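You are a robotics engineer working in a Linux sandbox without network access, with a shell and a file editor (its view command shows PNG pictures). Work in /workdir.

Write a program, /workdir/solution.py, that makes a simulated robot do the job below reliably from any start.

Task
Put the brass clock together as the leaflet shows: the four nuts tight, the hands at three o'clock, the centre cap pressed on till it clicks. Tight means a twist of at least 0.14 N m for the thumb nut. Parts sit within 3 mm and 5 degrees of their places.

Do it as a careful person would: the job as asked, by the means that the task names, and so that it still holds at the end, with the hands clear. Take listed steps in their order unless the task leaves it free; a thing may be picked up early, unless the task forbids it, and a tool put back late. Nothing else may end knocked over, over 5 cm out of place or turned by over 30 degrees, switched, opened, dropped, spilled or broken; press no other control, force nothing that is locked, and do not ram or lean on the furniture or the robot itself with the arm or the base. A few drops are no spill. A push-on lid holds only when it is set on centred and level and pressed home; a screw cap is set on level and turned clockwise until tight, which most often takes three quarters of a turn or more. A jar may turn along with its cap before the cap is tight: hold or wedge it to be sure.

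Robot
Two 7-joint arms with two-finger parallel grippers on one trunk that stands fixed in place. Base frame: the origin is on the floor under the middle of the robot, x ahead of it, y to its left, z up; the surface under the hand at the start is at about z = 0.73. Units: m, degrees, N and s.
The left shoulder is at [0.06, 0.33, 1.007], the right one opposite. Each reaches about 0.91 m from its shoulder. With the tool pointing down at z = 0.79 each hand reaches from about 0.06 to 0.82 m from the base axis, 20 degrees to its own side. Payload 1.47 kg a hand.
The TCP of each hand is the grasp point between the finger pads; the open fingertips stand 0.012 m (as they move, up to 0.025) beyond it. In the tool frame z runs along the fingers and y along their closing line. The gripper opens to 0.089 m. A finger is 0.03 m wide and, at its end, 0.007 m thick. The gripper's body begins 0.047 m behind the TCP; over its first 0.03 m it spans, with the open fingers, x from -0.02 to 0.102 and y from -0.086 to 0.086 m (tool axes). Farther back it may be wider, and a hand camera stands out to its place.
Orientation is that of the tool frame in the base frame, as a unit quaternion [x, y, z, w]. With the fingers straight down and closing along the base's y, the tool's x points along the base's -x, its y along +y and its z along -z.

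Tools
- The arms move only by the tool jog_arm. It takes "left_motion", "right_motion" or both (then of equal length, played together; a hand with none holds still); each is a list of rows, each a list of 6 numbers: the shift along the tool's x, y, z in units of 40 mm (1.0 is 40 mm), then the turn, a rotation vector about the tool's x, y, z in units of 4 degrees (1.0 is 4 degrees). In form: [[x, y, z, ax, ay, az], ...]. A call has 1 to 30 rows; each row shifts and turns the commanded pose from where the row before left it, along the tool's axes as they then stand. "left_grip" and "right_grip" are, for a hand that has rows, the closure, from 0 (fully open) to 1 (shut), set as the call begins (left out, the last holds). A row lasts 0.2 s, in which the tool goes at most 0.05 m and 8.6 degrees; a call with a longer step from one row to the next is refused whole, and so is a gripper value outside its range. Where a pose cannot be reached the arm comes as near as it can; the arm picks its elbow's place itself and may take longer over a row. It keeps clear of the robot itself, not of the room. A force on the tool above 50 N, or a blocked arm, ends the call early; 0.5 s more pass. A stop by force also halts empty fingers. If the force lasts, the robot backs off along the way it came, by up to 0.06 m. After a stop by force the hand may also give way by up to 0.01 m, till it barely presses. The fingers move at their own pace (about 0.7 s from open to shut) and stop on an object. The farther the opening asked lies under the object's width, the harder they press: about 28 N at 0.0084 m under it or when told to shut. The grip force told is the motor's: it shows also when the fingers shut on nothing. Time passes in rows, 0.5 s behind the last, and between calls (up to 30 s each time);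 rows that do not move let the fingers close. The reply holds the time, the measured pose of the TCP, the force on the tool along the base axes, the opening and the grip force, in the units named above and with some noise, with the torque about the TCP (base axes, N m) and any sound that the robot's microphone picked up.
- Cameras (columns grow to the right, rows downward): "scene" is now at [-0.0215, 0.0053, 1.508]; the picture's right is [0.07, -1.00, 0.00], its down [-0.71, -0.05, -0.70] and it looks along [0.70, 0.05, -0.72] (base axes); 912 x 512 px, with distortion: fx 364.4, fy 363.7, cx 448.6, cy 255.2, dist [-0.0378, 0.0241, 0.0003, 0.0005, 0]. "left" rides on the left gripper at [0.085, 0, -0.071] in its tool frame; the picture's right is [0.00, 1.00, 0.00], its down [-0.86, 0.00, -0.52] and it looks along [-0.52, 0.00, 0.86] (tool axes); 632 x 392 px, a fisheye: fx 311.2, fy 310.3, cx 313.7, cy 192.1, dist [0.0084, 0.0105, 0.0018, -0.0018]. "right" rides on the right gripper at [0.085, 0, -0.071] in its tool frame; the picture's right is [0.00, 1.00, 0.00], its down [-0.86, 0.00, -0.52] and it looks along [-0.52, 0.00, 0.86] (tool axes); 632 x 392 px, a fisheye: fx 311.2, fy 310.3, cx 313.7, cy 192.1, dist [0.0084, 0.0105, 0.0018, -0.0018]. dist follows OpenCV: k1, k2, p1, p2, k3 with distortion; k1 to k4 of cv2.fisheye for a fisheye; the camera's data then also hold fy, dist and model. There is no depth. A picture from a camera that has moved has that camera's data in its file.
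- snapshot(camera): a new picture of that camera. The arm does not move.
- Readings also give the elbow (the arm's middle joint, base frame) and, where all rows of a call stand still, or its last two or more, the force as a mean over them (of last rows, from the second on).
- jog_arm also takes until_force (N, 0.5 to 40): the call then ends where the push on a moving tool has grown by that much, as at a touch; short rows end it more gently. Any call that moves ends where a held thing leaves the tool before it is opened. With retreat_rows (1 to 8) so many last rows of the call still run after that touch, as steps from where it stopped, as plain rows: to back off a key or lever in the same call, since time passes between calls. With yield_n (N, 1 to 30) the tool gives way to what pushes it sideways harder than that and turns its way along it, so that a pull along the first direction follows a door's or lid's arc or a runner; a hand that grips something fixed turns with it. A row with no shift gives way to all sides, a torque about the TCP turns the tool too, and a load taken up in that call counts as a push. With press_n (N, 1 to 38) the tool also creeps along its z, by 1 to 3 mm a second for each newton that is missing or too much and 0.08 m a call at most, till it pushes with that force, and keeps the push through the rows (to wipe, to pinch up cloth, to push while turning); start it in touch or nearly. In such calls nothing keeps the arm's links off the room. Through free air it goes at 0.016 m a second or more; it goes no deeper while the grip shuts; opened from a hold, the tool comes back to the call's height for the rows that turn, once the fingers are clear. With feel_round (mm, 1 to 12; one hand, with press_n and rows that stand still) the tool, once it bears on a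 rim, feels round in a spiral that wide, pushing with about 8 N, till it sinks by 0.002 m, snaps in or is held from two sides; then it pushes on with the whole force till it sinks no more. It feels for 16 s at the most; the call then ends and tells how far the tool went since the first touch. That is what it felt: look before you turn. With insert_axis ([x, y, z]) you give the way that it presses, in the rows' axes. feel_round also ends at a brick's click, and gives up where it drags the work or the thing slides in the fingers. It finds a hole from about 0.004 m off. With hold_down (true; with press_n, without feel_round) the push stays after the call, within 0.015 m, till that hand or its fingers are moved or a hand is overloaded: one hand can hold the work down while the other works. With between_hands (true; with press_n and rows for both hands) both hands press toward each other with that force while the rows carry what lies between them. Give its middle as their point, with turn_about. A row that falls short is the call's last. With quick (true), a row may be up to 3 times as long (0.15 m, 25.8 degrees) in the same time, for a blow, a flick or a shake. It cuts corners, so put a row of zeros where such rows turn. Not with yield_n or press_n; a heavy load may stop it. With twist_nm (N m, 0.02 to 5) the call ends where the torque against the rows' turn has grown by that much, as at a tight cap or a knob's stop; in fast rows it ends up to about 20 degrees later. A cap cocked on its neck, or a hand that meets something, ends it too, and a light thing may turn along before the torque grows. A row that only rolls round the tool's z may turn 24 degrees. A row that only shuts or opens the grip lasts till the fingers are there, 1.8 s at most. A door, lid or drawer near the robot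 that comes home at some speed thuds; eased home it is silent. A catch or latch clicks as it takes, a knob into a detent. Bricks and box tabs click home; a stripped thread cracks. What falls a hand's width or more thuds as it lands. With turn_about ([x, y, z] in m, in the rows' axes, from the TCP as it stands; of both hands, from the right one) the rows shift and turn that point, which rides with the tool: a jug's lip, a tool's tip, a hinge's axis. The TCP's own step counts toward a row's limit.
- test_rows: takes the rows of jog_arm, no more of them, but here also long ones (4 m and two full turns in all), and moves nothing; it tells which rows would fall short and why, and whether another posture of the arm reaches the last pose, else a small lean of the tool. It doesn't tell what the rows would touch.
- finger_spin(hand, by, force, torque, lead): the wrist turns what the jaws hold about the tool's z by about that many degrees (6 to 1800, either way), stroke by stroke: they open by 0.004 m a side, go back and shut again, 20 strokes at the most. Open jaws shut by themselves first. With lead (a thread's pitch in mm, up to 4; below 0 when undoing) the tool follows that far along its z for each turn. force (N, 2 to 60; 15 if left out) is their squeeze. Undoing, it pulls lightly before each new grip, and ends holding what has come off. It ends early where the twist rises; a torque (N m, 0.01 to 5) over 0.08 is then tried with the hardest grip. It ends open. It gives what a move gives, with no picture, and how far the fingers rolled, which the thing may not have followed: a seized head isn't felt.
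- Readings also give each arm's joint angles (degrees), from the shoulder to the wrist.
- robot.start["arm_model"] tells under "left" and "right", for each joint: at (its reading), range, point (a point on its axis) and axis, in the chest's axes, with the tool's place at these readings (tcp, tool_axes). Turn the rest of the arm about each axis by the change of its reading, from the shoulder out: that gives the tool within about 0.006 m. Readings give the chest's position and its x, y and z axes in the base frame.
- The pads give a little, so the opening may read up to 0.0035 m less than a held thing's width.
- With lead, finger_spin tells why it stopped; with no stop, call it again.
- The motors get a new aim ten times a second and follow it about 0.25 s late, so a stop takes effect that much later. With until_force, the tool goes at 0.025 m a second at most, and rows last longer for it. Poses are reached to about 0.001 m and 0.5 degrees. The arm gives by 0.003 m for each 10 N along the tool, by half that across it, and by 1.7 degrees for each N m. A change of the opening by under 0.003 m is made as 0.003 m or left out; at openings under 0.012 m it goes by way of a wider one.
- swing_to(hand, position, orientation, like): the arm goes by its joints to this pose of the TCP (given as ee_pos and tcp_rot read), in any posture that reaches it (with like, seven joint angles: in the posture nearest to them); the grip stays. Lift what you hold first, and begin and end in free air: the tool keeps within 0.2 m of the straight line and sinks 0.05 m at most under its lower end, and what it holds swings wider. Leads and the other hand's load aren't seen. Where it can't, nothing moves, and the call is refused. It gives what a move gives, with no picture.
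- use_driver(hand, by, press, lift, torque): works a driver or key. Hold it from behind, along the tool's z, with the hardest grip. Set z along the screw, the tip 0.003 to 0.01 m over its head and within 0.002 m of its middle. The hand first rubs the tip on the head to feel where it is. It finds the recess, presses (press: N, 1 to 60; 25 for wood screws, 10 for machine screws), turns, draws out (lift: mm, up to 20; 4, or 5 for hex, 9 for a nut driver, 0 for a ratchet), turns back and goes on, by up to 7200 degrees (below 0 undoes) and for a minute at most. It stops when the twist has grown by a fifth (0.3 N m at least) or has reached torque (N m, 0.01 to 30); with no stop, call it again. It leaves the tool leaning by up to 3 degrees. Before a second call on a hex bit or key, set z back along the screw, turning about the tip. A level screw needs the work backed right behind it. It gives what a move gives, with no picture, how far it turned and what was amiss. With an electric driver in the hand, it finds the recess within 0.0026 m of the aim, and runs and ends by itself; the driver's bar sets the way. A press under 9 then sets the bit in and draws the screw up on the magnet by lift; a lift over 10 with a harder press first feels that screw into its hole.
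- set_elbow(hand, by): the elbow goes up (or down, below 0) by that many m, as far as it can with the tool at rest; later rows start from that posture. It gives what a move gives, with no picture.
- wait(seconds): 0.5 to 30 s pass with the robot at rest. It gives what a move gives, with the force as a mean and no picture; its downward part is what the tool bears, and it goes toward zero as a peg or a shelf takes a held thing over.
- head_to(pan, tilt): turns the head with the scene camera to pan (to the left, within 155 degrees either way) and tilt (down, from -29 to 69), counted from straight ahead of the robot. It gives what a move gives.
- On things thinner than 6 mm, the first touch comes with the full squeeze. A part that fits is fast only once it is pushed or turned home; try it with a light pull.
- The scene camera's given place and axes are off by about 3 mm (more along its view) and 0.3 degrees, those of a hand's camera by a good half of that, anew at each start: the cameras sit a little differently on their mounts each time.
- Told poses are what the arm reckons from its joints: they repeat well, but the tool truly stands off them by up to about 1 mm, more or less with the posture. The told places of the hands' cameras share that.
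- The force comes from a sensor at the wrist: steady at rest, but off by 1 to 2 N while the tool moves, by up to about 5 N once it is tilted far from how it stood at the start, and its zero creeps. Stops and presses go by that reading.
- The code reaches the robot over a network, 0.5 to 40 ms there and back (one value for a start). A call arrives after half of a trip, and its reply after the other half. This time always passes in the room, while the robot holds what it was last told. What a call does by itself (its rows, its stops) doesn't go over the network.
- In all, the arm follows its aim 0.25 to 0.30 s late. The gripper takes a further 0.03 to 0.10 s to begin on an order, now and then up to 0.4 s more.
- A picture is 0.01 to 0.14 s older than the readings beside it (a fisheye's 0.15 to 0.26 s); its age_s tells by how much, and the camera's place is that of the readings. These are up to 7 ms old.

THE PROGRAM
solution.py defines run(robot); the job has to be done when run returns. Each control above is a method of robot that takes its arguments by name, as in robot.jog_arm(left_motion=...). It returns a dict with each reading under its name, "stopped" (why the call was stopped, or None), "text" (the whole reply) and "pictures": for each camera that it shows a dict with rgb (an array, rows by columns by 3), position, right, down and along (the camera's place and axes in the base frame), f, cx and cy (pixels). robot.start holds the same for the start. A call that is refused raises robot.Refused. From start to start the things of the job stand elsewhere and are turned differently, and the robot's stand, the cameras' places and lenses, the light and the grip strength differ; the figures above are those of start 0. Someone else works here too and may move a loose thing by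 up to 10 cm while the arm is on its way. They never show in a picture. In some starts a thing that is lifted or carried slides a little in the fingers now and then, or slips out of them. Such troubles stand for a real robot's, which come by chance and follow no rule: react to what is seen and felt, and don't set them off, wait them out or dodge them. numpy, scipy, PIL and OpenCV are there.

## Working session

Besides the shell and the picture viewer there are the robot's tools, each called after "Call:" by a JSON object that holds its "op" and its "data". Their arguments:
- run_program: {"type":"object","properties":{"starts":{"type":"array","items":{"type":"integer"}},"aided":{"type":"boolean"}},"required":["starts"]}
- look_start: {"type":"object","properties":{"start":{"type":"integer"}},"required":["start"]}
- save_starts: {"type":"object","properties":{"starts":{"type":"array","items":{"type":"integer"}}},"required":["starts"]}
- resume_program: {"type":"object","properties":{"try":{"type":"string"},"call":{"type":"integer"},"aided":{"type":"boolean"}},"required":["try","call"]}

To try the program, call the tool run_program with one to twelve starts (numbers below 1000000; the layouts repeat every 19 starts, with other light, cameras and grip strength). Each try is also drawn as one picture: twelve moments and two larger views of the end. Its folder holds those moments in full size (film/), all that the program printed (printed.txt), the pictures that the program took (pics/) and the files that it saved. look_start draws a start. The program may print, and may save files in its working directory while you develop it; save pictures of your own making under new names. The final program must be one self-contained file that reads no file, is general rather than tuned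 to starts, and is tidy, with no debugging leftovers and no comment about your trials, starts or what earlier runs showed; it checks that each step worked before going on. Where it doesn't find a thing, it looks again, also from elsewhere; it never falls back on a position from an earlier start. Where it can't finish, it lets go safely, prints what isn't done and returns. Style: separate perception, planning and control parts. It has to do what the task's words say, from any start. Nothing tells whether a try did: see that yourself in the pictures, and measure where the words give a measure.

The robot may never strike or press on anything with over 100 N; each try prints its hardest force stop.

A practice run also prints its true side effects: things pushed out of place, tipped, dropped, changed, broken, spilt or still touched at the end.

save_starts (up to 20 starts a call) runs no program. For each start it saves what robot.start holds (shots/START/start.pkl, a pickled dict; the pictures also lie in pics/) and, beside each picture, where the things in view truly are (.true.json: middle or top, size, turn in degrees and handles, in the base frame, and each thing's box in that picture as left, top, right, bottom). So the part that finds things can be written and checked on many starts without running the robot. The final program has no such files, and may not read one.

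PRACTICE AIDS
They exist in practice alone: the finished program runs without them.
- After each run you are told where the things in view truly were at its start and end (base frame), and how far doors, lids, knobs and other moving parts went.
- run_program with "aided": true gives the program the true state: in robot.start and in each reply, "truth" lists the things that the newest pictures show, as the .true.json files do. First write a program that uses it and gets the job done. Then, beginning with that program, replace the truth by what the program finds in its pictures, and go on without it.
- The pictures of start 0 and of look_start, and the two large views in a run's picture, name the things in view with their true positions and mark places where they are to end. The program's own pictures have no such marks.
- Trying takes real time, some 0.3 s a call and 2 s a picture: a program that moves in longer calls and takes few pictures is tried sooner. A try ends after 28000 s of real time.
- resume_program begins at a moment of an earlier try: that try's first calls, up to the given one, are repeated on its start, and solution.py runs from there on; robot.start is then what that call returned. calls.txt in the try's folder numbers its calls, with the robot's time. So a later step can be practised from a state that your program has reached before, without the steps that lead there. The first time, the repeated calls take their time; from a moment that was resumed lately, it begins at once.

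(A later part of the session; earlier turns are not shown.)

```bash
cd /workdir && cat dev/src/e_planning.py
```

```text
# =============================================================================
# Planning
# =============================================================================

SHOULDERS = {"left": np.array([60.0, 330.0, 1007.0]), "right": np.array([60.0, -330.0, 1007.0])}
SAFE_Z = TABLE_Z + BACK_HEIGHT + CENTRE_TIP + 16      # nothing on the bench stands this high
SWING_Z = SAFE_Z + 150                                # from here a move by the joints stays over that
LEAN_LIMITS = (-45, 65)                               # between these the wrist turns a fallen part
CAMERA_AT = np.array([85.0, 0.0, -70.5])


def tool_axes(yaw, lean=0.0):
    """Fingers down, the camera's side toward `yaw`, the fingertips leaning that way."""
    return turn([0, 0, yaw]) @ turn([0, -lean, 0]) @ np.diag([1.0, -1.0, -1.0])


def lean_of(tool):
    return float(np.degrees(np.arctan2(tool[2, 0], -tool[2, 2])))


def spare_reach(side, tool):
    """How much farther the arm could stretch with the tool at this pose."""
    axis = tool[:3, 2]
    flange = tool[:3, 3] - 247 * axis - SHOULDERS[side]
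    along = flange @ axis
    return 640 - float(np.hypot(along, norm(flange - along * axis) - 76))


def upright_reach(side, point):
    """The spare reach of that arm with an upright tool over the point."""
    return spare_reach(side, frame(tool_axes(0), [*point[:2], SAFE_Z + 35]))


def within_reach(side, tool):
    """The pose, drawn toward that arm's shoulder as far as the arm needs."""
    inward = -heading(bearing(tool[:3, 3] - SHOULDERS[side]))
    poses = (shifted(tool, step * inward) for step in range(0, 300, 3))
    return next((pose for pose in poses if spare_reach(side, pose) > 0), tool)


def best_placed(point):
    """The arm that reaches the point most easily."""
    return max(SHOULDERS, key=lambda side: upright_reach(side, point))


def wrist_roll(side, tool):
    return wrap(bearing(tool[:3, 0]) - bearing(tool[:3, 3] - SHOULDERS[side]))


def grasp_pose(grip, spot, lean):
    """The tool's pose in the part's frame, with the pads' section through the held band centred on the spot."""
    x, y, yaw = spot
    axes, depth = tool_axes(yaw, lean), grip.depth + dict(zip(grip.leans, grip.deeper)).get(lean, 0.0)
    slope = np.tan(np.radians(lean))
    ahead = min(depth / max(slope, 1e-6), PAD_WIDTH * np.hypot(1, slope) - depth * slope)
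    corner = np.array([x, y, grip.height - depth]) - heading(yaw) * (ahead - depth * slope) / 2
    return frame(axes, corner + axes[:, 0] * PAD_WIDTH / 2 - axes[:, 2] * fingertip(grip.width))


def travel_height(tool, load=None):
    """The TCP's height at which the gripper and a held (shape, pose on the tool) pass over everything."""
    hanging = 0.0 if load is None else -float((apply(load[1], load[0].cloud) @ tool[2, :3]).min())
    return SAFE_Z + max(overhang(tool), hanging)


def viewing_pose(axes, point, height, off_fingers=17.0):
    """The tool pose at that height whose camera sees the point that many degrees off the fingers' direction."""
    ray = axes @ [-np.sin(np.radians(off_fingers)), 0, np.cos(np.radians(off_fingers))]
    camera = axes @ CAMERA_AT
    return frame(axes, point - ray * (point[2] - height - camera[2]) / ray[2] - camera)


def crowding(tool, opening, surroundings):
    """A cost for how near the gripper comes to things on its way down to the pose; infinite if it would touch."""
    cost, lowest = 0.0, tool[2, 3] - overhang(tool)
    for shape, pose in surroundings:
        cloud = apply(pose, shape.cloud)
        cloud = cloud[cloud[:, 2] > lowest - 8]
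        if len(cloud):
            swept = np.concatenate([cloud - rise * UP for rise in (0, 12, 24, 40)])
            nearest = clearance(tool, opening, swept[swept[:, 2] > lowest - 8])
            if nearest < 0.8:
                return np.inf
            cost += (8 - nearest) ** 2 / 8
    return cost


def stance_cost(side, tool, opening, surroundings, load=None):
    """The cost of bringing that arm's tool down to the pose."""
    raised = at_height(tool, max(tool[2, 3], travel_height(tool, load)))
    reach, roll = min(spare_reach(side, tool), spare_reach(side, raised)), abs(wrist_roll(side, tool))
    if reach < 0 or roll > 140:
        return np.inf
    return max(0.0, 20 - reach) / 10 + roll / 30 + crowding(tool, opening, surroundings)


def plan_stance(tools, opening, surroundings):
    """The easiest (side, tool pose) among the poses, or None."""
    stances = [(side, tool) for side in SHOULDERS for tool in tools]
    costs = [stance_cost(side, tool, opening, surroundings) for side, tool in stances]
    return stances[np.argmin(costs)] if np.isfinite(min(costs)) else None


@dataclass
class Transfer:
    """How to take and carry a part."""
    side: str
    grasp: np.ndarray             # the tool's pose in the part's frame
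    width: float                  # of the part between the pads
    opening: float                # of the jaws as they come down
    goal: np.ndarray = None       # the part's pose at the end


def plan_transfer(bench, part, goal, leans=None):
    """The cheapest way to carry the part to the goal, or None.  A round part may arrive at any turn."""
    def costs(side, pose, grasps):
        surroundings = bench.near(pose[:3, 3], 130, but=[part])
        return np.array([stance_cost(side, pose @ grasp, opening, surroundings, (part.shape, inverse(grasp)))
                         for grasp in grasps])

    best, best_cost, opening = None, np.inf, part.grip.width + JAW_ROOM
    for lean in leans or part.grip.leans:
        grasps = [grasp_pose(part.grip, spot, lean) for spot in part.grip.spots]
        for side in SHOULDERS:
            if 0.6 * lean >= best_cost:
                break
            taking = costs(side, part.pose, grasps)
            setting = costs(side, goal, grasps) if np.isfinite(taking).any() else taking
            first, last = (np.argmin(taking + setting),) * 2 if part.keyed else (taking.argmin(), setting.argmin())
            cost = 0.6 * lean + taking[first] + setting[last]
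            if cost < best_cost:
                end = goal @ grasps[last] @ inverse(grasps[first])
                best, best_cost = Transfer(side, grasps[first], part.grip.width, opening, end), cost
    return best


def righted(shape, grasp):
    """The most nearly upright pose, resting over the origin, to which the wrist can turn a part held by that grasp."""
    lean = lean_of(grasp)
    return shape.resting(turn((np.clip(lean, *LEAN_LIMITS) - lean) * grasp[:3, 1]))


def fallen_grasps(bench, part, width, low, high):
    """Yields (cost, grasp) for the ways to take a fallen part, with a level closing line, where it has that width."""
    shape, tip, middle = part.shape, fingertip(width), part.shape.middle(part.pose)
    band = apply(part.pose, np.arange(low + 0.5, high)[:, None] * UP)
    wider = apply(part.pose, shape.cloud[norm(shape.cloud[:, :2]) > width / 2 + 1.6])
    yaws = bearing(part.pose[:3, 2]) + np.arange(0, 360, 180 if tilt_of(part.pose) < 170 else 20)
    for yaw, lean in product(yaws, range(LEAN_LIMITS[0], LEAN_LIMITS[1] + 1, 10)):
        axes = tool_axes(yaw, lean)
        below = overhang(frame(axes, 0))
        for point, across, depth in product(band[1::4], (-11, 0, 11), (3.5, 7, 12)):
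            tool = frame(axes, point - axes @ [across, 0, tip - depth])
            grasp, held = inverse(part.pose) @ tool, apply(inverse(tool), band)
            overlap = np.sum((np.abs(held[:, 0]) < PAD_WIDTH / 2 - 2) & (held[:, 2] < tip - 2))
            if overlap < min(3, len(band)) or tool[2, 3] - below < bench.level_at(point) + 1.2:
                continue
            end, room = righted(shape, grasp), clearance(tool, width, wider)
            over_table = (end @ grasp)[2, 3] - overhang(end @ grasp)
            if room > 1.2 and over_table > -3:
                strain = (abs(lean - 10) + abs(lean_of(end @ grasp) - 10)) / 15 + norm(point - middle) / 10
                yield tilt_of(end) / 2 + strain + max(0, 12 - overlap) + 2 * max(0, 3.5 - room) + 3 * max(0, 2 - over_table), grasp


def plan_pick_up(bench, part):
    """The cheapest way to take a fallen part, by its tube or across its rim, so that it can be stood up; or None."""
    shape, girths = part.shape, [(part.grip.width, 0, part.shape.top)]
    girths += [(2 * rod.radius, rod.low, rod.high) for rod in shape.solids
               if isinstance(rod, Rod) and rod.radius > max(shape.radius - 1, part.grip.width)]
    options = [(cost + extra, grasp, girth[0], opening) for girth in girths for cost, grasp in fallen_grasps(bench, part, *girth)
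               for extra, opening in ((0, girth[0] + 10), (6, girth[0] + 5), (3, min(2 * shape.radius + 10, FULL_OPENING)))]
    best, best_cost, surroundings = None, np.inf, bench.near(part.pose[:3, 3], 330)
    for (cost, grasp, width, opening), side in product(sorted(options, key=lambda option: option[0]), SHOULDERS):
        if cost > best_cost:
            break
        cost += stance_cost(side, part.pose @ grasp, opening, surroundings, (shape, inverse(grasp)))
        if cost < best_cost:
            best, best_cost = Transfer(side, grasp, width, opening), cost
    return best


def tool_for(part, goal):
    """The tool's pose that brings the held part to the goal.  A round part keeps its present turn."""
    return (goal if part.keyed else upright(*goal[:3, 3], yaw_of(part.pose))) @ inverse(part.place)


def descent(start, end, slow_at, fast=4.5):
    """Heights from start down to end, a millimetre apart near the given ones."""
    heights = [start]
    while heights[-1] > end + 0.05:
        room = min(heights[-1] - z - 2.5 if heights[-1] > z - 2.5 else np.inf for z in slow_at + [end])
        heights.append(max(end, heights[-1] - np.clip(room, 1.0, fast)))
    return heights[1:]


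def footprint(thing):
    """Points that outline the thing from above."""
    return apply(thing.pose, thing.shape.cloud)[:, :2]


def clock_clearance(poses, obstacles):
    """The least distance from the back plate's outline, at any of the poses, to the obstacle points."""
    outline = BACK_PLATE.solids[0].figure
    return min(outline((obstacles - pose[:2, 3]) @ pose[:2, :2]).min() for pose in poses)


def between(start, end, step=8.0):
    """Upright poses along the straight way from one to the other."""
    swing = wrap(yaw_of(end) - yaw_of(start))
    shares = np.linspace(0, 1, int(max(gap(start, end), 1.7 * abs(swing)) / step) + 2)
    return [upright(*(start[:3, 3] + share * (end - start)[:3, 3]), yaw_of(start) + share * swing) for share in shares]


def reach_shortage(clock):
    """How far the arms are from reaching every part of a clock there with an upright tool and room to spare."""
    studs = apply(clock, np.pad(STUDS, ((0, 0), (0, 1))))
    spares = [upright_reach(best_placed(stud), stud) for stud in studs]
    spares += [upright_reach(side, clock[:3, 3]) for side in SHOULDERS] + [upright_reach("right", studs[1])]
    return sum(max(0.0, 25 - value) + 10 * max(0.0, -value) for value in spares)


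def plan_work_spot(bench):
    """Poses that lead the back plate to where the arms can work on it best."""
    start = bench.clock.pose
    obstacles = np.concatenate([footprint(thing) for thing in bench.things
                                if thing.carrier is None and thing not in (bench.clock, bench.cap)])
    obstacles = obstacles[norm(obstacles - (start[:2, 3] - [90, 0])) < 330]
    rim = BACK_PLATE.solids[0].rim
    squeeze = min(6.0, clock_clearance([start], obstacles) - 1)
    spots = []
    for x in np.arange(560, 760, 8.0):
        for y in np.arange(-100, 200, 8.0):
            for yaw in (-20, -10, 0, 10, 20):
                spot = upright(x, y, start[2, 3], yaw)
                room = min(clock_clearance([spot], obstacles), bench.table.from_edge(apply(spot, rim)).min() + 5)
                if room > 8:
                    spots.append((reach_shortage(spot) + 2 * max(0.0, 20 - room) + abs(yaw) / 2 + gap(spot, start) / 20, spot))
    spots.sort(key=lambda entry: entry[0])
    for _, spot in spots[:150]:
        middle = between(start, spot)[len(between(start, spot)) // 2]
        for way in [[spot]] + [[shifted(middle, [0, aside, 0]), spot] for aside in (15, -15, 30, -30, 50, -50)]:
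            poses = [pose for a, b in zip([start] + way, way) for pose in between(a, b)]
            if clock_clearance(poses, obstacles) > squeeze:
                return way
    return []


def plan_parking(bench, part, avoid, sides):
    """Bare spots on the table for the part, the best first: clear of the points to avoid, and in reach of one of those arms."""
    points = np.stack(np.meshgrid(np.arange(500, 800, 10.0), np.arange(-550, 600, 10.0), [TABLE_Z]), -1).reshape(-1, 3)
    taken = cKDTree(np.concatenate([avoid] + [footprint(thing) for thing in bench.things if thing is not part]))
    room = np.min([bench.table.room(points), bench.table.from_edge(points) - 12, taken.query(points[:, :2])[0]], axis=0)
    room -= part.shape.radius
    for index in np.argsort(norm(points - part.pose[:3, 3]) + 20 * np.maximum(0, 30 - room)):
        if room[index] > 12 and max(upright_reach(side, points[index]) for side in sides) > 5:
            yield upright(*points[index], yaw_of(part.pose))


def toppling_cost(side, pose, surroundings):
    """A cost for how a part would lie that topples from this pose.

    It is best across the arm's way, its top a little toward the robot, with room for the hand to come at that end.
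    """
    lie = bearing(pose[:3, 2])
    tools = [frame(tool_axes(way + 180, LEAN_LIMITS[1]), pose[:3, 3] + 60 * heading(way) + 22 * UP)
             for way in (lie - 12, lie + 12)]
    return (abs(abs(wrap(lie - bearing(pose[:3, 3] - SHOULDERS[side]))) - 115) / 6
            + sum(min(crowding(tool, 30, surroundings), 10.0) for tool in tools))


def plan_setting_down(bench, part, avoid):
    """The pose in which a held part is best set on the table, clear of the points to avoid; or None."""
    def cost(goal):
        setting = stance_cost(side, goal @ grasp, part.release_opening, surroundings, (part.shape, part.place))
        return setting + toppling_cost(side, goal, surroundings) if tilt_of(goal) > 5 and setting < np.inf else setting

    side, grasp = part.carrier.side, inverse(part.place)
    for limit in (9, 30):
        for spot in islice(plan_parking(bench, part, avoid, [side]), 0, 200, 5):
            surroundings = bench.near(spot[:3, 3], 330, but=[part])
            goal = min((upright(*spot[:3, 3], yaw) @ righted(part.shape, grasp) for yaw in range(-180, 180, 15)), key=cost)
            if cost(goal) < limit:
                return goal
    return None
```

```bash
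cd /workdir && cat dev/src/f_control.py
```

```text
# =============================================================================
# Control
# =============================================================================

GIVE = 0.7                        # mm for each N by which a pressing tool stays behind its aim


class Setback(Exception):
    """A step went wrong in a way that a fresh try may mend."""


class FellShort(Setback):
    """An arm has not got to where it was sent."""


class Missing(Setback):
    """A thing is not where it was thought to be."""

    def __init__(self, thing):
        super().__init__(f"the {thing.name} is not where it was")
        self.thing = thing


class Arm:
    """One arm.

    `pose` is where the tool is; rows are counted from `aim`, where it is held to be.
    `wound` is how far the wrist's last joint is turned clockwise.
    `clicks` counts the catches that were heard to take, less those heard to pop open.
    """
    USUAL_JOINTS = [0, 0, 0, 100, 0, 45, 0]

    def __init__(self, robot, side):
        self.robot, self.side, self.clicks = robot, side, 0
        self.note(robot.start)
        self.aim, self.commanded_axes = self.read.copy(), self.read[:3, :3]
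        self.mounts = [inverse(self.read) @ told_pose(robot.start["pictures"][side])]
        self.fix, self.calibrated = np.eye(4), False

    def note(self, reply):
        self.reply = reply
        self.read = frame(Rotation.from_quat(reply[self.side + "_tcp_rot"]).as_matrix(),
                          1000 * np.array(reply[self.side + "_ee_pos"]))
        self.opening = 1000 * reply[self.side + "_grip_width"]
        self.joints = np.array(reply[self.side + "_joint angles"])
        self.wound = self.joints[-1] * (1 if self.side == "right" else -1)
        self.force = np.array(reply[self.side + "_force"])
        sounds = " ".join(re.findall(r"heard:.*", reply["text"]))
        self.clicks += sounds.count("snap") + sounds.count("click") - sounds.count("pop")

    @property
    def pose(self):
        return frame(self.aim[:3, :3], self.read[:3, 3])

    @property
    def wrist_roll(self):
        """The tool's roll from the arm's plane, counted past half a turn where the wrist is wound that far."""
        return wrap(wrist_roll(self.side, self.aim) + self.wound) - self.wound

    @property
    def cramped(self):
        """Whether the arm is twisted far out of its usual posture, or its wrist is bent backward."""
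        return np.abs(self.joints[[0, 2, 4]]).max() > 110 or self.joints[5] < -30

    @property
    def mount(self):
        samples = np.array(self.mounts)
        return frame(Rotation.from_matrix(samples[:, :3, :3]).mean().as_matrix(), samples[:, :3, 3].mean(0))

    def trust_reading(self, tolerance=0.8):
        """Takes the measured pose as the aim, after a move that did not end where it was sent."""
        if norm(turn_vector(self.read[:3, :3] @ self.aim[:3, :3].T)) >= tolerance:
            self.aim, self.commanded_axes = self.read.copy(), self.read[:3, :3]
        self.aim = self.pose

    def follow(self, poses, opening=None, **options):
        """Plays one row for each pose.  Gives the reason if the call was stopped."""
        rows, aim, axes = [], self.aim, self.commanded_axes
        for pose in poses:
            change = pose[:3, :3] @ aim[:3, :3].T
            rows.append([*axes.T @ (pose - aim)[:3, 3] / 40, *axes.T @ turn_vector(change) / 4])
            aim, axes = pose, Rotation.from_matrix(change @ axes).as_matrix()
        options[self.side + "_motion"] = np.round(rows, 6).tolist()
        if opening is not None:
            options[self.side + "_grip"] = float(np.clip(1 - opening / FULL_OPENING, 0, 1))
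        self.note(self.robot.jog_arm(**options))
        self.aim, self.commanded_axes, stopped = aim, axes, self.reply["stopped"] or ""
        if stopped or norm((self.read - self.aim)[:3, 3]) > 5:
            self.trust_reading(0.0 if "now the measured one" in stopped else 0.8)
        if "left the tool" in stopped:
            raise Setback(f"what the {self.side} hand held has slipped out")
        return stopped

    def move(self, target, opening=None, pace=30.0, slack=8.0):
        """Goes straight to the target through free air, easing in and out; `pace` is the mean step a row."""
        start, shoulder = self.aim, SHOULDERS[self.side]
        sweep = (wrist_roll(self.side, target) - self.wrist_roll
                 + wrap(bearing(target[:3, 3] - shoulder) - bearing(start[:3, 3] - shoulder)))
        tilt = turn_vector(turn(-sweep * UP) @ target[:3, :3] @ start[:3, :3].T)
        count = int(max(norm((target - start)[:3, 3]) / pace, (abs(sweep) + norm(tilt)) / 5.3)) + 2
        shares = np.arange(1, count + 1) / count
        poses = [frame(turn(share * sweep * UP) @ turn(share * tilt) @ start[:3, :3],
                       start[:3, 3] + share * (target - start)[:3, 3]) for share in shares ** 2 * (3 - 2 * shares)]
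        for first in range(0, count, 30):
            if self.follow(poses[first:first + 30], opening):
                raise Setback(f"the {self.side} arm was stopped: {self.reply['stopped']}")
            if norm((self.pose - poses[:first + 30][-1])[:3, 3]) > slack:
                raise FellShort(f"the {self.side} arm fell short of its target")

    def swing(self, target):
        """Goes to the target by the joints, into the arm's usual posture; stays where it is if there is no such way."""
        with suppress(self.robot.Refused):
            self.note(self.robot.swing_to(hand=self.side, position=(target[:3, 3] / 1000).tolist(), like=self.USUAL_JOINTS,
                                          orientation=Rotation.from_matrix(target[:3, :3]).as_quat().tolist()))
            self.aim, self.commanded_axes = target, target[:3, :3]
            self.trust_reading()

    def home_in(self, target, drop):
        """Comes down on the target from `drop` over it in short steps, taking out the arm's error at each."""
        for gain, share in ((0.8, 1.0), (0.7, 0.5), (0.5, 0.0)):
            self.move(shifted(target, share * drop * UP), pace=6.0)
            self.learn_bias(gain)

    def learn_bias(self, gain):
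        self.aim = shifted(self.aim, gain * (self.pose - self.aim)[:3, 3])

    def roll(self, angle, **options):
        """Turns the tool clockwise about its own axis.  Gives the reason if it was stopped."""
        start, count = self.aim, int(abs(angle) / 23) + 1
        stopped = self.follow([start @ upright(0, 0, 0, angle * step / count) for step in range(1, count + 1)], **options)
        if "press_n" in options:
            self.aim = at_height(self.aim, self.read[2, 3])
        return stopped

    def press(self, rows, **options):
        """Presses downward for so many still rows; the aim is then where the tool would go if nothing held it."""
        self.follow([self.aim] * rows, **options)
        self.aim = at_height(self.aim, self.read[2, 3] - GIVE * max(0.0, self.force[2]))

    def push(self, force):
        """Presses with that force for a moment, and comes back."""
        start = self.aim
        self.press(14, press_n=force)
        note("    push", force, (self.read - start)[:3, 3], self.force, self.reply["stopped"])  #dev
        self.move(start, pace=6.0)

    def feel_round(self, radius):
        """Feels round under a light push for the way in, sinks as far as it goes, and eases off."""
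        self.press(2, press_n=6.0, feel_round=radius, insert_axis=(self.commanded_axes.T @ -UP).tolist())
        self.aim = at_height(self.pose, self.aim[2, 3])
        self.follow([self.pose])

    def held_fast(self):
        """Tells by a light pull whether what the jaws hold is fast."""
        start, push = self.aim, max(0.0, self.force[2])
        fast = self.follow([shifted(start, z * UP) for z in np.arange(1, 6 + GIVE * push)], until_force=push + 2.5)
        self.aim = at_height(start, self.read[2, 3])
        return bool(fast) and self.read[2, 3] < start[2, 3] + 2.5

    def spin_home(self, angle, torque, lead):
        """Turns a nut on, stroke by stroke.  Gives the reason if that ended early."""
        self.note(self.robot.finger_spin(hand=self.side, by=angle, torque=torque, lead=lead))
        self.trust_reading(0.0)
        return self.reply["stopped"] or ""

    def feel_down(self, heights, force=3.0):
        """Sinks through the heights, one a row, till something pushes back.  Tells whether it did."""
        line = self.aim
        for first in range(0, len(heights), 30):
            if self.follow([at_height(line, z) for z in heights[first:first + 30]], until_force=force):
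                self.aim = at_height(line, self.read[2, 3])
                return True
        return False

    def set_jaws(self, opening):
        self.follow([self.aim], opening)

    def rest(self, seconds=0.5):
        self.note(self.robot.wait(seconds=seconds))

    def look(self):
        """A picture by the hand's camera, once the arm is still."""
        self.rest()
        picture = self.robot.snapshot(camera=self.side)["pictures"][self.side]
        if not self.calibrated:
            self.mounts.append(inverse(self.read) @ told_pose(picture))
        tool = told_pose(picture) @ inverse(self.mount)
        self.read = frame(tool[:3, :3], (tool + self.read)[:3, 3] / 2)
        self.aim = frame(tool[:3, :3], self.aim[:3, 3])
        view = View(picture, self.read, self.mount, self.fix, self.opening)
        dev_view(self, picture, view)  #dev
        return view


class Rig:
    """Both arms, and how they get about over the bench."""
    RESTING = {"left": frame(tool_axes(0), [500, 360, 960]), "right": frame(tool_axes(0), [500, -360, 960])}

    def __init__(self, robot, bench):
        self.bench, self.arms = bench, {side: Arm(robot, side) for side in SHOULDERS}

    def held_by(self, arm):
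        return next(iter(self.bench.riders(arm)), None)

    def load_of(self, arm):
        part = self.held_by(arm)
        return part and (part.shape, part.place)

    def arm_over(self, thing):
        """The arm that is over the thing, or None."""
        return next((arm for arm in self.arms.values() if gap(arm.pose, thing.pose) < 60), None)

    def clicks(self):
        return sum(arm.clicks for arm in self.arms.values())

    def get_ready(self):
        for arm in self.arms.values():
            arm.swing(self.RESTING[arm.side])

    def rise(self, arm):
        height = travel_height(arm.aim, self.load_of(arm))
        if arm.aim[2, 3] < height - 2:
            arm.move(at_height(arm.aim, height), pace=15.0)

    def pass_over(self, arm, target, opening=None, slack=8.0):
        """Brings the arm over everything to the target: straight, or where that strains it, higher up by its joints."""
        opening, pace = (None, 20.0) if self.held_by(arm) else (opening, 30.0)
        self.rise(arm)
        with suppress(FellShort):
            arm.move(target, opening, pace)
            if not arm.cramped:
                return
        arm.move(within_reach(arm.side, at_height(arm.aim, SWING_Z)), pace=pace, slack=40.0)
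        for pose in (self.RESTING[arm.side], target):
            arm.swing(within_reach(arm.side, at_height(pose, SWING_Z)))
            note("  SWUNG", arm.side, arm.joints, arm.pose)  #dev
        arm.move(target, opening, pace, slack)

    def withdraw(self, arm):
        resting = self.RESTING[arm.side]
        if norm((arm.aim - resting)[:3, 3]) > 10:
            self.pass_over(arm, resting)
            arm.swing(resting)

    def travel(self, arm, target, opening=None, slack=8.0):
        """Brings the arm to the target, with the other arm out of its way."""
        for other in self.arms.values():
            if other is not arm:
                self.withdraw(other)
        self.pass_over(arm, target, opening, slack)

    def look(self, arm):
        view = arm.look()
        view.load = self.load_of(arm)
        return view

    def look_at(self, arm, axes, point, opening=None, off_fingers=17.0):
        """A view of the point from just over everything, by a tool with those axes, as nearly as the arm gets there."""
        height = travel_height(frame(axes, 0), self.load_of(arm))
        self.travel(arm, within_reach(arm.side, viewing_pose(axes, point, height, off_fingers)), opening, slack=60.0)
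        return self.look(arm)

    def look_ahead(self, arm, spot):
        """A wide view of the table ahead of the spot."""
        tool = frame(tool_axes(0, 42), spot)
        self.travel(arm, at_height(tool, max(spot[2], travel_height(tool, self.load_of(arm)))), FULL_OPENING)
        return self.look(arm)

    def reach_down(self, arm, tool, opening, top):
        """Brings the open jaws down to the tool pose, round a thing whose top is at that height."""
        arm.move(at_height(tool, arm.aim[2, 3]), opening)
        clear = max(top, tool[2, 3] - 20) + overhang(tool) + 3
        arm.home_in(at_height(tool, clear), min(10.0, arm.aim[2, 3] - clear))
        if arm.feel_down(descent(clear, tool[2, 3], [tool[2, 3]], 2.5)) and arm.pose[2, 3] > tool[2, 3] + 1.5:
            raise Setback("the fingers met something on their way down")
```

```bash
cd /workdir && sed -n 1,310p dev/src/g_job.py
```

```text
# =============================================================================
# The job: finding things, handling them, and the leaflet's steps
# =============================================================================

# The least share of a thing's edges that must be borne out for it to count as seen:
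GLIMPSED = 0.3                    # from afar, or half hidden
FOUND = 0.45                      # among other parts
CLEAR = 0.55                      # by itself, from close over it

NUT_TORQUE = 0.2                  # N m
TRIES = 14


class Lookout:
    """Finds the things and keeps the bench's picture of them true."""
    SURVEY_SPOTS = (("left", (560, 80, 970)), ("left", (550, 300, 970)), ("right", (560, -250, 970)))

    def __init__(self, rig):
        self.rig, self.bench, self.overviews = rig, rig.bench, 0

    def overview(self):
        """Pictures that together show the whole table; from other spots each time."""
        shift = ([0, 0, 0], [-50, -40, 0], [-50, 40, 0])[self.overviews % 3]
        self.overviews += 1
        views = [self.rig.look_ahead(self.rig.arms[side], np.add(spot, shift)) for side, spot in self.SURVEY_SPOTS]
        self.bench.table = TableTop(views)
        return views

    def survey(self):
        """Looks over the whole table and finds every loose thing on it."""
        bench, views, taken = self.bench, self.overview(), []
        for thing in (*bench.trays, bench.clock, bench.front, bench.dial, bench.cap):
            level, riders = thing.pose[2, 3], bench.riders(thing)
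            fit = locate(thing, riders, views, np.r_[BENCH_MIDDLE, level], BENCH_RADIUS, free_places(bench.table, thing, taken))
            note("survey", thing.name, fit)  #dev
            if fit.support < GLIMPSED:
                raise Setback(f"the {thing.name} is not to be seen")
            thing.put(at_height(fit.pose, level))
            if thing is bench.front:
                bench.stand.put(thing.pose)
                riders = [bench.stand]
            taken += [footprint(found) for found in (thing, *riders)]

    def find(self, thing):
        """Looks for a thing that is not where it was: twice near there, and after that all over the table."""
        bench, tray = self.bench, thing.carrier
        thing.misses.append(thing.pose)
        last_seen = thing.misses[0][:3, 3]
        views = self.overview()
        views.append(self.rig.look_ahead(self.rig.arms[best_placed(last_seen)],
                                         [np.clip(last_seen[0] - 130, 440, 640), last_seen[1], 910]))
        if tray in bench.trays:
            fit = self.seek(tray, views, tray.pose[:3, 3], 130)
            if fit.support > CLEAR and gap(fit.pose, tray.pose) > 6:
                return tray.put(fit.pose)
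        middle, span = (last_seen[:2], 130) if len(thing.misses) < 3 else (BENCH_MIDDLE, BENCH_RADIUS)
        surfaces = [(None, TABLE_Z + thing.base)]
        if thing is bench.front:
            surfaces.append((None, bench.stand.pose[2, 3]))
        elif thing in bench.parts:
            surfaces += [(tray, tray.pose[2, 3]) for tray in bench.trays]
        fits = [(self.seek(thing, views, np.r_[middle, level], span, tray), tray) for tray, level in surfaces]
        fit, tray = max(fits, key=lambda entry: entry[0].support)
        note("find", thing.name, *[f for f, _ in fits], "was", thing.pose)  #dev
        doubtful = thing.fallen or fit.support < CLEAR or len(thing.misses) > 1
        if doubtful and thing in bench.may_topple and self.find_fallen(thing, max(CLEAR, fit.support - 0.1)):
            return
        if fit.support > (CLEAR if thing in bench.parts else GLIMPSED):
            thing.put(fit.pose, tray)
            thing.fallen = False

    def find_fallen(self, part, least_support):
        """Looks for a part that may have fallen over.  Tells whether it was seen with that support."""
        last_seen, tries = part.misses[0][:3, 3], len(part.misses)
        fit = self.examine(part, last_seen + (tries > 2) * 150 * heading(90 * tries), 150)
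        if fit.support > GLIMPSED:
            fit = self.examine(part, part.shape.middle(fit.pose), 25, fit.pose)
        if fit.support <= least_support:
            return False
        pose, level = fit.pose, self.bench.level_at(part.shape.middle(fit.pose))
        part.fallen = tilt_of(pose) > 8
        if part.shape is PILLAR and tilt_of(pose) > 60:
            # Its ends look alike, and it falls away from its foot.
            pose = min(pose, pose @ frame(turn([0, 180, 0]), PILLAR.top * UP), key=partial(gap, part.misses[0]))
        pose = shifted(pose, np.clip(self.bench.depth_of(part.shape, pose) - 1.5, 0, 3) * UP)
        part.put(pose if part.fallen else upright(*pose[:2, 3], level, yaw_of(pose)))
        return True

    def examine(self, part, point, span, *guesses):
        """The likeliest pose, at any tilt, of a part within the span of the point, by views from three sides."""
        bench, arm = self.bench, self.rig.arms[best_placed(point)]
        ahead, point = bearing(point - SHOULDERS[arm.side]), np.r_[point[:2], TABLE_Z + 20]
        views = [self.rig.look_at(arm, tool_axes(ahead + yaw, lean), point, FULL_OPENING, off_fingers).shadeless()
                 for yaw, lean, off_fingers in ((-70, 0, 25), (70, 0, 25), (0, 35, 18))]
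        others = bench.near(point, span + 100, but=[part, bench.stand])
        free = free_places(bench.table, part, [footprint(other) for other in bench.parts if other is not part])
        fits = [fit for level in (TABLE_Z, TABLE_Z + TRAY_HEIGHT, TABLE_Z + BACK_HEIGHT)
                for fit in locate_fallen(part, views, np.r_[point[:2], level], span,
                                         lambda points: free(points) & (bench.level_at(points) == level), others)]
        fits += [refine_fallen(part, guess, views, others) for guess in guesses]
        fit = likeliest_fallen(bench, part, fits, views, others) if fits else Fit(part.pose, 0.0, 0)
        note("  examined", part.name, fit, "middle", part.shape.middle(fit.pose), "heading %.0f" % bearing(fit.pose[:3, 2]))  #dev
        return fit

    def seek(self, thing, views, centre, span, tray=None):
        """The likeliest place for the thing on a tray, or on the table, that no other thing takes up."""
        bench, riders = self.bench, self.bench.riders(thing)
        own = [thing, tray, *riders] + [bench.stand] * (thing is bench.front)
        taken = [footprint(other) for other in bench.things if other not in own and not isinstance(other.carrier, Arm)]
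        taken += [pose[None, :2, 3] for pose in thing.misses[1:]]
        fit = locate(thing, riders, views, centre, span, free_places(bench.table, thing, taken, tray))
        return replace(fit, pose=at_height(fit.pose, centre[2]))

    def calibrate(self, side):
        """Finds how the camera sits on the hand, by rolling it over the back plate."""
        arm, clock, views = self.rig.arms[side], self.bench.clock, []
        for lean in (0, 6, 12, 18, 24, 30):
            axes = tool_axes(bearing(clock.pose[:3, 3] - SHOULDERS[side]), lean)
            tool = frame(axes, clock.pose[:3, 3] + axes[:, 2] * (SAFE_Z + 30 - clock.pose[2, 3]) / axes[2, 2])
            if spare_reach(side, tool) > 5:
                break
        self.rig.travel(arm, tool, FULL_OPENING)
        for roll in (120, -240, 120):
            arm.roll(roll)
            views.append(arm.look())
        for view in views:
            view.tool = view.told @ inverse(arm.mount)
        fix, fits = calibrate(views, clock)
        note("calibrated", side, fix[:3, 3], turn_vector(fix), *fits)  #dev
        if min(fit.support for fit in fits) < FOUND:
            raise Missing(clock)
        arm.fix, arm.calibrated = fix, True
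        clock.put(fits[-1].pose)

    def find_clock(self, views):
        """Measures the clock's pose in the views, the newest last."""
        bench, clock = self.bench, self.bench.clock
        marks = [part for part in (bench.front, bench.dial) if part.carrier is clock]
        others = bench.fitted(but=marks)
        whole = replace(clock, shape=Shape(Placed(BACK_PLATE, np.eye(4)), *(Placed(part.shape, part.place) for part in marks)))
        fit = sight(whole, views[-1], 12, others)
        if len(views) > 1 and gap(fit.pose, clock.pose) < 2:
            fit = refine(whole.shape, at_height(fit.pose, clock.pose[2, 3]), views, level_freedom(clock, 0.4), others, reaches=(1.5,))
            fit = refine(whole.shape, fit.pose, views[-1:], [1, 1, 0, 0, 0, 1], others, reaches=(1.5,))
        note("  clock", fit, (fit.pose - clock.pose)[:3, 3])  #dev
        if fit.support < FOUND:
            raise Missing(clock)
        clock.put(upright(*fit.pose[:2, 3], TABLE_Z + BACK_HEIGHT, yaw_of(fit.pose)))
        clock.misses.clear()

    def views_of(self, part, yaws=(0, 45, -45)):
        """Views of a part on the clock, from one side after another; the clock's pose is renewed with each."""
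        for yaw in yaws:
            if yaw is None:
                view = self.rig.look(self.rig.arm_over(part))
            else:
                arm = self.rig.arm_over(part) or self.rig.arms[best_placed(part.pose[:3, 3])]
                view = self.rig.look_at(arm, tool_axes(yaw), part.pose[:3, 3], FULL_OPENING)
            self.find_clock([view])
            yield view

    def check_seat(self, part, leeway=None):
        """Makes sure that the part is down on its seat.  One that has caught higher up is to be taken again."""
        for view in self.views_of(part, [None] * bool(self.rig.arm_over(part)) + [0, 45, -45]):
            fit = sight_on_seat(part, view, self.bench.fitted(but=[part]))
            note("  seated", fit.support, fit.count, inverse(part.pose) @ fit.pose)  #dev
            if fit.support > GLIMPSED and abs(fit.pose[2, 3] - part.pose[2, 3]) < (leeway or part.leeway):
                return
        if fit.support > CLEAR and part not in self.bench.nuts:
            part.put(fit.pose)
            raise Setback(f"the {part.name} has caught over its seat")
        raise Missing(part)

    def measure_turns(self, parts, yaws):
        """Measures how far the parts are turned on their pins."""
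        for view in self.views_of(parts[0], yaws):
            fits = [sight_turn(part, view, self.bench.fitted(but=[part])) for part in parts]
            for part, fit in zip(parts, fits):  #dev
                note("  turn", part.name, fit.support, fit.count, inverse(self.bench.seat_of(part)) @ fit.pose)  #dev
            if min(fit.support for fit in fits) > FOUND:
                for part, fit in zip(parts, fits):
                    part.place = upright(*part.seat[:3, 3], yaw_of(inverse(self.bench.clock.pose) @ fit.pose))
                return
        raise Setback(f"the {parts[0].name} is not to be seen")

    def follow_in_jaws(self, part, view):
        """Follows a held part that has slid."""
        arm = part.carrier
        part.put(arm.pose @ inverse(view.tool) @ sight_in_jaws(part, view).pose, arm)


class Handler:
    """Takes things, carries them and sets them down."""

    def __init__(self, rig, lookout):
        self.rig, self.bench, self.lookout = rig, rig.bench, lookout

    def take(self, part, plan):
        """Picks the part up as planned."""
        if plan is None:
            raise Setback(f"no arm can carry the {part.name}")
        arm, others, tool = self.rig.arms[plan.side], self.bench.surroundings(part), part.pose @ plan.grasp
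        resting, axes = part.pose[2, 3], tool_axes(bearing(tool[:3, 0]), np.clip(lean_of(tool), 0, 40))
        overhead = self.rig.look_at(arm, axes, part.shape.middle(part.pose), plan.opening + 20, 17 + part.shape.radius / 8)
        fit = sight(part, overhead, 12, others)
        note("take", part.name, plan.side, "yaw %.0f lean %.0f" % (bearing(tool[:3, 0]), lean_of(tool)), fit, (fit.pose - part.pose)[:3, 3])  #dev
        if fit.support < (FOUND if part.fallen else CLEAR):
            raise Missing(part)
        part.put(at_height(fit.pose, resting), part.carrier)
        part.misses.clear()
        tool = part.pose @ plan.grasp
        self.rig.reach_down(arm, tool, plan.opening, apply(part.pose, part.shape.cloud)[:, 2].max())
        arm.set_jaws(0)
        gripped = arm.look()
        fit = sight(part, gripped, 6, others)
        if not part.fallen:
            fit = refine(part.shape, at_height(fit.pose, (fit.pose[2, 3] + resting) / 2), [gripped],
                         [1, 1, 0, 0, 0, part.keyed], others, reaches=(1.5,))
        note("  gripped", "w %.1f" % arm.opening, "off", apply(inverse(tool), arm.pose[:3, 3]), "F", arm.force, fit, "moved", (fit.pose - part.pose)[:3, 3])  #dev
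        part.origin, part.girth, part.clarity = (part.carrier, part.place), plan.width, fit.support
        if not part.is_held_by(arm.opening) or fit.support < GLIMPSED:
            raise Missing(part)
        arm.aim = arm.pose
        part.put(fit.pose, arm)
        note("  in hand", apply(part.place, [0, 0, part.grip.height]), "plan", apply(inverse(plan.grasp), [0, 0, part.grip.height]))  #dev

    def lift(self, arm):
        """Draws a held part slowly off its peg, then up over everything."""
        if arm.aim[2, 3] < SAFE_Z:
            arm.move(shifted(arm.aim, 30 * UP), pace=6.0)
        self.rig.rise(arm)

    def let_go(self, arm, part, pose, carrier):
        part.put(pose, carrier)
        arm.set_jaws(part.release_opening)
        arm.move(shifted(arm.aim, (part.grip.depth + part.shape.top - part.grip.height + 8) * UP), pace=8.0)
        self.rig.rise(arm)

    def set_on_table(self, part, goal):
        arm, tool = part.carrier, goal @ inverse(part.place)
        arm.move(shifted(tool, min(12.0, arm.aim[2, 3] - tool[2, 3]) * UP), pace=15.0)
        arm.feel_down(np.arange(arm.aim[2, 3] - 1, tool[2, 3] - 8, -1.0))
        note("  set down", (arm.pose - tool)[:3, 3], arm.force, "lean %.0f" % lean_of(tool), goal)  #dev
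        self.let_go(arm, part, goal, None)

    def put_aside(self, part, avoid, sides=tuple(SHOULDERS)):
        """Carries the part to a bare spot on the table, clear of the points to avoid and in reach of one of those arms."""
        if isinstance(part.carrier, Arm):
            goal = plan_setting_down(self.bench, part, avoid)
            if goal is None:
                raise Setback(f"there is no room for the {part.name}")
        else:
            spots = islice(plan_parking(self.bench, part, avoid, sides), 0, 60, 5)
            plan = next(filter(None, (plan_transfer(self.bench, part, spot) for spot in spots)), None)
            self.take(part, plan)
            goal = plan.goal
        note("park", goal)  #dev
        arm, tool = part.carrier, goal @ inverse(part.place)
        self.lift(arm)
        self.rig.travel(arm, at_height(tool, travel_height(tool, self.rig.load_of(arm))))
        self.set_on_table(part, goal)

    def empty_hands(self, but=None):
        for part in map(self.rig.held_by, self.rig.arms.values()):
            if part not in (None, but):
                self.put_aside(part, footprint(self.bench.clock))

    def pick_up(self, part):
        """Takes a fallen part; first its neighbours, one by one, where they leave the jaws no room."""
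        middle = part.shape.middle(part.pose)[:2]
        distances = {other: norm(footprint(other) - middle).min() for other in self.bench.parts
                     if other.carrier in self.bench.trays and other is not part}
        plan = plan_pick_up(self.bench, part)
        for other in sorted(distances, key=distances.get):
            if plan is None and distances[other] < 55:
                self.put_aside(other, np.r_[footprint(self.bench.clock), circle(*middle, 0, 60)[0][:, :2]])
                plan = plan_pick_up(self.bench, part)
        self.take(part, plan)

    def stand_up(self, part):
        """Sets a fallen part on the table, as nearly upright as the wrist can turn it in one go."""
        self.empty_hands(but=part)
        if not isinstance(part.carrier, Arm):
            self.pick_up(part)
        self.put_aside(part, footprint(self.bench.clock))
        part.fallen = tilt_of(part.pose) > 1
        if part.fallen:
            raise Missing(part)

    def fetch(self, part):
        """Takes the part so that it can go on its seat; by way of the table, if neither arm reaches both ends."""
        bench, seat = self.bench, self.bench.seat_of(part)
        leans = (0,) if part in bench.nuts else None
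        plan = plan_transfer(bench, part, seat, leans)
        if plan is None:
            self.put_aside(part, footprint(bench.clock), [best_placed(seat[:3, 3])])
            plan = plan_transfer(bench, part, seat, leans)
        self.take(part, plan)
        part.seat = inverse(bench.clock.pose) @ plan.goal

    def bring_to_pin(self, part):
        """Brings the part to just over its pin, and lines the two up by sight."""
        if part.fallen:
            self.stand_up(part)
        if not isinstance(part.carrier, Arm):
            self.fetch(part)
        arm, seat = part.carrier, self.bench.seat_of(part)
        self.lift(arm)
        views = [self.rig.look_at(arm, (seat @ inverse(part.place))[:3, :3], apply(seat, [0, 0, part.gates[0] / 2]))]
        tool = self.line_up(part, views)
```

```bash
cd /workdir && sed -n 311,600p dev/src/g_job.py
```

```text
        arm.move(at_height(tool, arm.aim[2, 3]), pace=15.0)
        arm.move(shifted(tool, min(part.gates[0] + 12, arm.aim[2, 3] - tool[2, 3]) * UP), pace=10.0)
        tool = self.line_up(part, views + [self.rig.look(arm)])
        arm.home_in(shifted(tool, (part.gates[0] + 2.5) * UP), 7.0)

    def line_up(self, part, views):
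        """The tool's pose with the held part on its seat, as the views show the two."""
        self.lookout.follow_in_jaws(part, views[-1])
        views[-1].load = self.rig.load_of(part.carrier)
        self.lookout.find_clock(views)
        return tool_for(part, self.bench.seat_of(part))

    def height_left(self, part):
        return part.pose[2, 3] - self.bench.seat_of(part)[2, 3]

    def sink(self, part, force):
        """Lowers the held part till it is pushed back with that force.  Gives its height over the seat."""
        arm = part.carrier
        floor = arm.pose[2, 3] - self.height_left(part)
        arm.feel_down(descent(arm.aim[2, 3], floor - 2 - force / 2, [floor + gate for gate in (0, *part.gates)]), force)
        note("  sink", force, (part.pose - self.bench.seat_of(part))[:3, 3], "F", arm.force)  #dev
        return self.height_left(part)

    def lower_on(self, part):
        """Lowers the held part to its seat: lightly, then firmly, and where it has caught, feeling round."""
        slack = min(min(part.gates) - 1.5, 5.0)
        for radius in (2.5, 2.5, 4.0, None):
            if self.sink(part, 3.0) < min(slack, 1.5) or self.sink(part, 8.0) < slack:
                return
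            self.lookout.follow_in_jaws(part, self.rig.look(part.carrier))
            if self.height_left(part) < slack:
                return
            if radius:
                part.carrier.feel_round(radius)
                slack = max(slack, 1.5)
                note("  FEEL", (part.pose - self.bench.seat_of(part))[:3, 3], part.carrier.force)  #dev
        raise Setback(f"the {part.name} does not go on")

    def start_thread(self, nut):
        """Turns the held nut back on its stud, then forward under a light push, till the thread has taken."""
        arm = nut.carrier
        for number in range(4):
            if self.sink(nut, 3.0) > THREAD_LENGTH + 1 and self.sink(nut, 8.0) > THREAD_LENGTH + 1 and number:
                arm.feel_round(2.5)
            arm.roll(-155 - arm.wound)
            start = arm.aim  #dev
            jammed = arm.roll(310, twist_nm=0.1, press_n=4)
            fast = not jammed and arm.held_fast()
            note("  thread", jammed, fast, (arm.pose - start)[:3, 3], arm.force, arm.wound)  #dev
            if fast:
                return
            arm.roll(-155 - arm.wound)
            arm.move(shifted(arm.aim, 2 * UP))
            arm.roll(-arm.wound)
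        raise Setback(f"the thread of {nut.name} does not take")

    def run_down(self, arm, height, opening):
        """Spins the nut between the jaws home.  Tells whether it bore the torque, with the fingers clear of the plate."""
        for _ in range(6):
            stopped = arm.spin_home(1080, NUT_TORQUE, THREAD_PITCH)
            note("  spin", arm.pose[2, 3] - height, arm.force, arm.wound, arm.opening, arm.reply["text"].split("\n")[-3:])  #dev
            if arm.pose[2, 3] < height - 3:
                arm.set_jaws(opening)
                arm.move(at_height(arm.aim, height + 1))
            elif "torque" in stopped:
                return True
        return False

    def stand_over(self, part, tools, opening):
        """Chooses among tool poses in the part's frame, and looks there.  Gives the arm and the pose."""
        stance = plan_stance([part.pose @ tool for tool in tools], opening, self.bench.near(part.pose[:3, 3], 130, but=[part]))
        if stance is None:
            raise Setback(f"no arm reaches the {part.name}")
        arm, tool = self.rig.arms[stance[0]], inverse(part.pose) @ stance[1]
        self.lookout.find_clock([self.rig.look_at(arm, stance[1][:3, :3], part.pose[:3, 3], opening + 20)])
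        return arm, part.pose @ tool

    def lead(self, part):
        """Turns a part on its pin to where it should point: the anchor held by its tube, a hand loosely by its blade."""
        handle, loose = part.handle, part in self.bench.hands
        arm, tool = self.stand_over(part, [grasp_pose(handle, spot, lean) for spot in handle.spots for lean in handle.leans], 20)
        self.rig.reach_down(arm, tool, 20, part.pose[2, 3] + (2 if loose else part.shape.top))
        arm.set_jaws(handle.width + 1.2 if loose else 0)
        swing = yaw_of(inverse(part.place) @ part.seat)
        swing += 0.8 * np.sign(swing) * loose
        arm.follow([nudged(arm.aim, [0, 0, 0, 0, 0, share * swing], part.pose)
                    for share in np.linspace(0, 1, int(abs(swing) / 2) + 3)], until_force=4.0)
        note("  led", swing, arm.opening, arm.force, arm.reply["stopped"])  #dev
        arm.set_jaws(handle.width + 8)
        part.place = part.seat
        self.rig.rise(arm)

    def free_hands(self):
        """After a setback: lifts both hands clear.  Gives a part that has slipped out and must be sought, if any."""
        sought = None
        for arm in self.rig.arms.values():
            arm.rest()
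            arm.trust_reading()
            part = self.rig.held_by(arm)
            if part is not None and not part.is_held_by(arm.opening):
                note("LOST", part.name, part.pose)  #dev
                sought = None if self.guess_fall(part) else part
                arm.look()  #dev
            elif part is self.bench.clock:
                self.set_on_table(part, upright(*part.pose[:2, 3], TABLE_Z + part.base, yaw_of(part.pose)))
            if self.rig.held_by(arm) is None and arm.aim[2, 3] < SAFE_Z + 20:
                arm.set_jaws(min(arm.opening + JAW_ROOM, FULL_OPENING))
            self.lift(arm)
        return sought

    def guess_fall(self, part):
        """Reckons where a part that slipped out has come down.  Tells whether it is likely back on a peg or on its pin."""
        lost = part.pose
        part.carrier, part.place = part.origin
        if part.seat is not None and gap(lost, self.bench.seat_of(part)) < 4:
            part.carrier, part.place = self.bench.clock, part.seat
            return True
        if gap(lost, part.pose) > 20:
            part.put(upright(*lost[:2, 3], TABLE_Z + part.base, yaw_of(lost)))
        elif lost[2, 3] < part.pose[2, 3] + 45 or part not in self.bench.may_topple:
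            return True
        part.fallen = part in self.bench.may_topple
        return False


class Clockmaker:
    """The leaflet's steps.  Each checks its outcome, and may be begun anew after a setback."""

    def __init__(self, robot):
        self.robot, self.bench = robot, Bench()
        self.rig = Rig(robot, self.bench)
        self.lookout = Lookout(self.rig)
        self.handler = Handler(self.rig, self.lookout)
        self.clicks_before_cap = 0

    def bring_clock_near(self):
        """Moves the back plate to where both arms reach all of it; first the cap, if that lies in the way."""
        bench, clock = self.bench, self.bench.clock
        way = plan_work_spot(bench)
        note("way", *way)  #dev
        if not way:
            return
        poses = [pose for a, b in zip([clock.pose] + way, way) for pose in between(a, b)]
        if isinstance(bench.cap.carrier, Arm) or clock_clearance(poses, footprint(bench.cap)) < 22:
            self.handler.put_aside(bench.cap, np.concatenate([apply(pose, BACK_PLATE.cloud)[::5, :2] for pose in poses]))
        self.handler.take(clock, plan_transfer(bench, clock, way[-1]))
        for pose in [clock.pose] + way:
            clock.carrier.move(shifted(pose, 4 * UP) @ inverse(clock.place), pace=10.0)
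        self.handler.set_on_table(clock, way[-1])

    def put_on(self, part):
        if part.carrier is not self.bench.clock:
            self.handler.bring_to_pin(part)
            self.handler.lower_on(part)
            self.handler.let_go(part.carrier, part, self.bench.seat_of(part), self.bench.clock)
        self.lookout.check_seat(part)

    def screw_on(self, nut):
        handler, clock, opening = self.handler, self.bench.clock, nut.release_opening
        grasps = [grasp_pose(nut.grip, spot, 0) for spot in nut.grip.spots]
        height = (self.bench.seat_of(nut) @ grasps[0])[2, 3]
        if nut.carrier is clock:
            self.lookout.check_seat(nut, THREAD_LENGTH + 4)
            arm, tool = handler.stand_over(nut, grasps, opening)
            self.rig.reach_down(arm, shifted(tool, 3 * UP), opening, nut.pose[2, 3] + NUT.top + THREAD_LENGTH)
        else:
            handler.bring_to_pin(nut)
            handler.start_thread(nut)
            arm = nut.carrier
            nut.put(self.bench.seat_of(nut), clock)
            arm.set_jaws(opening)
            arm.move(at_height(arm.aim, height + THREAD_LENGTH - 1.5))
        tight = handler.run_down(arm, height, opening)
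        arm.set_jaws(opening)
        arm.roll(-arm.wound)
        handler.let_go(arm, nut, nut.pose, clock)
        if not tight:
            raise Setback(f"{nut.name} has not come tight")
        self.lookout.check_seat(nut)

    def point(self, parts, yaws):
        """Looks at parts that turn on their pins, and leads one that is off till all point as they should."""
        for allowance in np.linspace(1.7, 3.1, 8):
            self.lookout.measure_turns(parts, yaws)
            astray = [part for part in parts if abs(yaw_of(inverse(part.seat) @ part.place)) > allowance]
            if not astray:
                return
            self.handler.lead(astray[0])
        raise Setback(f"the {astray[0].name} does not stay as it is set")

    def press_cap_on(self):
        """Sets the cap on, and presses on its top with the shut fingertips, harder each time, till it clicks."""
        cap = self.bench.cap
        if cap.carrier is not self.bench.clock:
            self.clicks_before_cap = self.rig.clicks()
        self.put_on(cap)
        tools = [frame(tool_axes(yaw), (CAP_HEIGHT + fingertip(0)) * UP) for yaw in range(-180, 180, 15)]
        arm, tool = self.handler.stand_over(cap, tools, 0)
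        arm.move(at_height(tool, arm.aim[2, 3]), 0)
        arm.home_in(shifted(tool, 8 * UP), 5.0)
        touched = arm.feel_down(np.arange(tool[2, 3] + 7, tool[2, 3] - 8, -1.0))
        note("  cap top", touched, (arm.pose - tool)[:3, 3])  #dev
        for force in (15, 25, 32, 38):
            if touched and not self.cap_has_clicked():
                arm.push(force)
        arm.move(shifted(arm.aim, 20 * UP), pace=8.0)
        if not self.cap_has_clicked():
            raise Setback("the cap has not clicked")

    def cap_has_clicked(self):
        return self.rig.clicks() > self.clicks_before_cap

    def set_hands(self):
        self.point(self.bench.hands, (-45, 0, 45))

    def check_face(self):
        """Sets right what pressing the cap may have shifted, and makes sure that the cap has stayed fast."""
        if not self.cap_has_clicked():
            self.press_cap_on()
        self.set_hands()
        if not self.cap_has_clicked():
            raise Setback("the cap has come loose")

    def clear_away(self):
        """Sets down whatever is still held and takes both hands away from the clock."""
        self.handler.free_hands()
        self.handler.empty_hands()
        for arm in self.rig.arms.values():
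            self.rig.withdraw(arm)

    def steps(self):
        bench = self.bench

        def fitting(*parts):
            return [(f"put on the {part.name}", partial(self.put_on, part)) for part in parts]

        return [("get the arms ready", self.rig.get_ready),
                ("find the parts", self.lookout.survey),
                ("calibrate the left camera", partial(self.lookout.calibrate, "left")),
                ("bring the back plate near", self.bring_clock_near),
                ("calibrate the right camera", partial(self.lookout.calibrate, "right")),
                *fitting(*bench.wheels, *bench.pillars),
                ("set the anchor straight", partial(self.point, [bench.anchor], (0, 45, -45))),
                *fitting(bench.front),
                *((f"screw on {nut.name}", partial(self.screw_on, nut)) for nut in bench.nuts),
                *fitting(bench.dial, bench.hour_wheel, *bench.hands),
                ("set the hands to three o'clock", self.set_hands),
                ("press the cap on", self.press_cap_on),
                ("check the hands and the cap", self.check_face)]

    def attempt(self, step):
        """Does the step, mending what goes wrong.  Tells whether it was done."""
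        trouble = None
        for _ in range(TRIES):
            try:
                if trouble is not None:
                    sought = self.handler.free_hands() or getattr(trouble, "thing", None)
                    if sought is not None:
                        self.lookout.find(sought)
                step()
                return True
            except (Setback, self.robot.Refused) as error:
                trouble = error
                print("Setback:", error)
                note("SETBACK", error)  #dev
        return False


def run(robot):
    robot = DevRobot(robot)  #dev
    maker = Clockmaker(robot)
    dev_restore(maker)  #dev
    undone = maker.steps()
    undone = dev_steps(maker, undone)  #dev
    try:
        while undone and maker.attempt(undone[0][1]):
            undone.pop(0)
    finally:
        cleared = maker.attempt(maker.clear_away)
        names = [name for name, _ in undone] + ["take the hands away"] * (not cleared)
        print("Not done: " + "; ".join(names) if names else "The clock is together.")
        note("END", names[:1])  #dev
```

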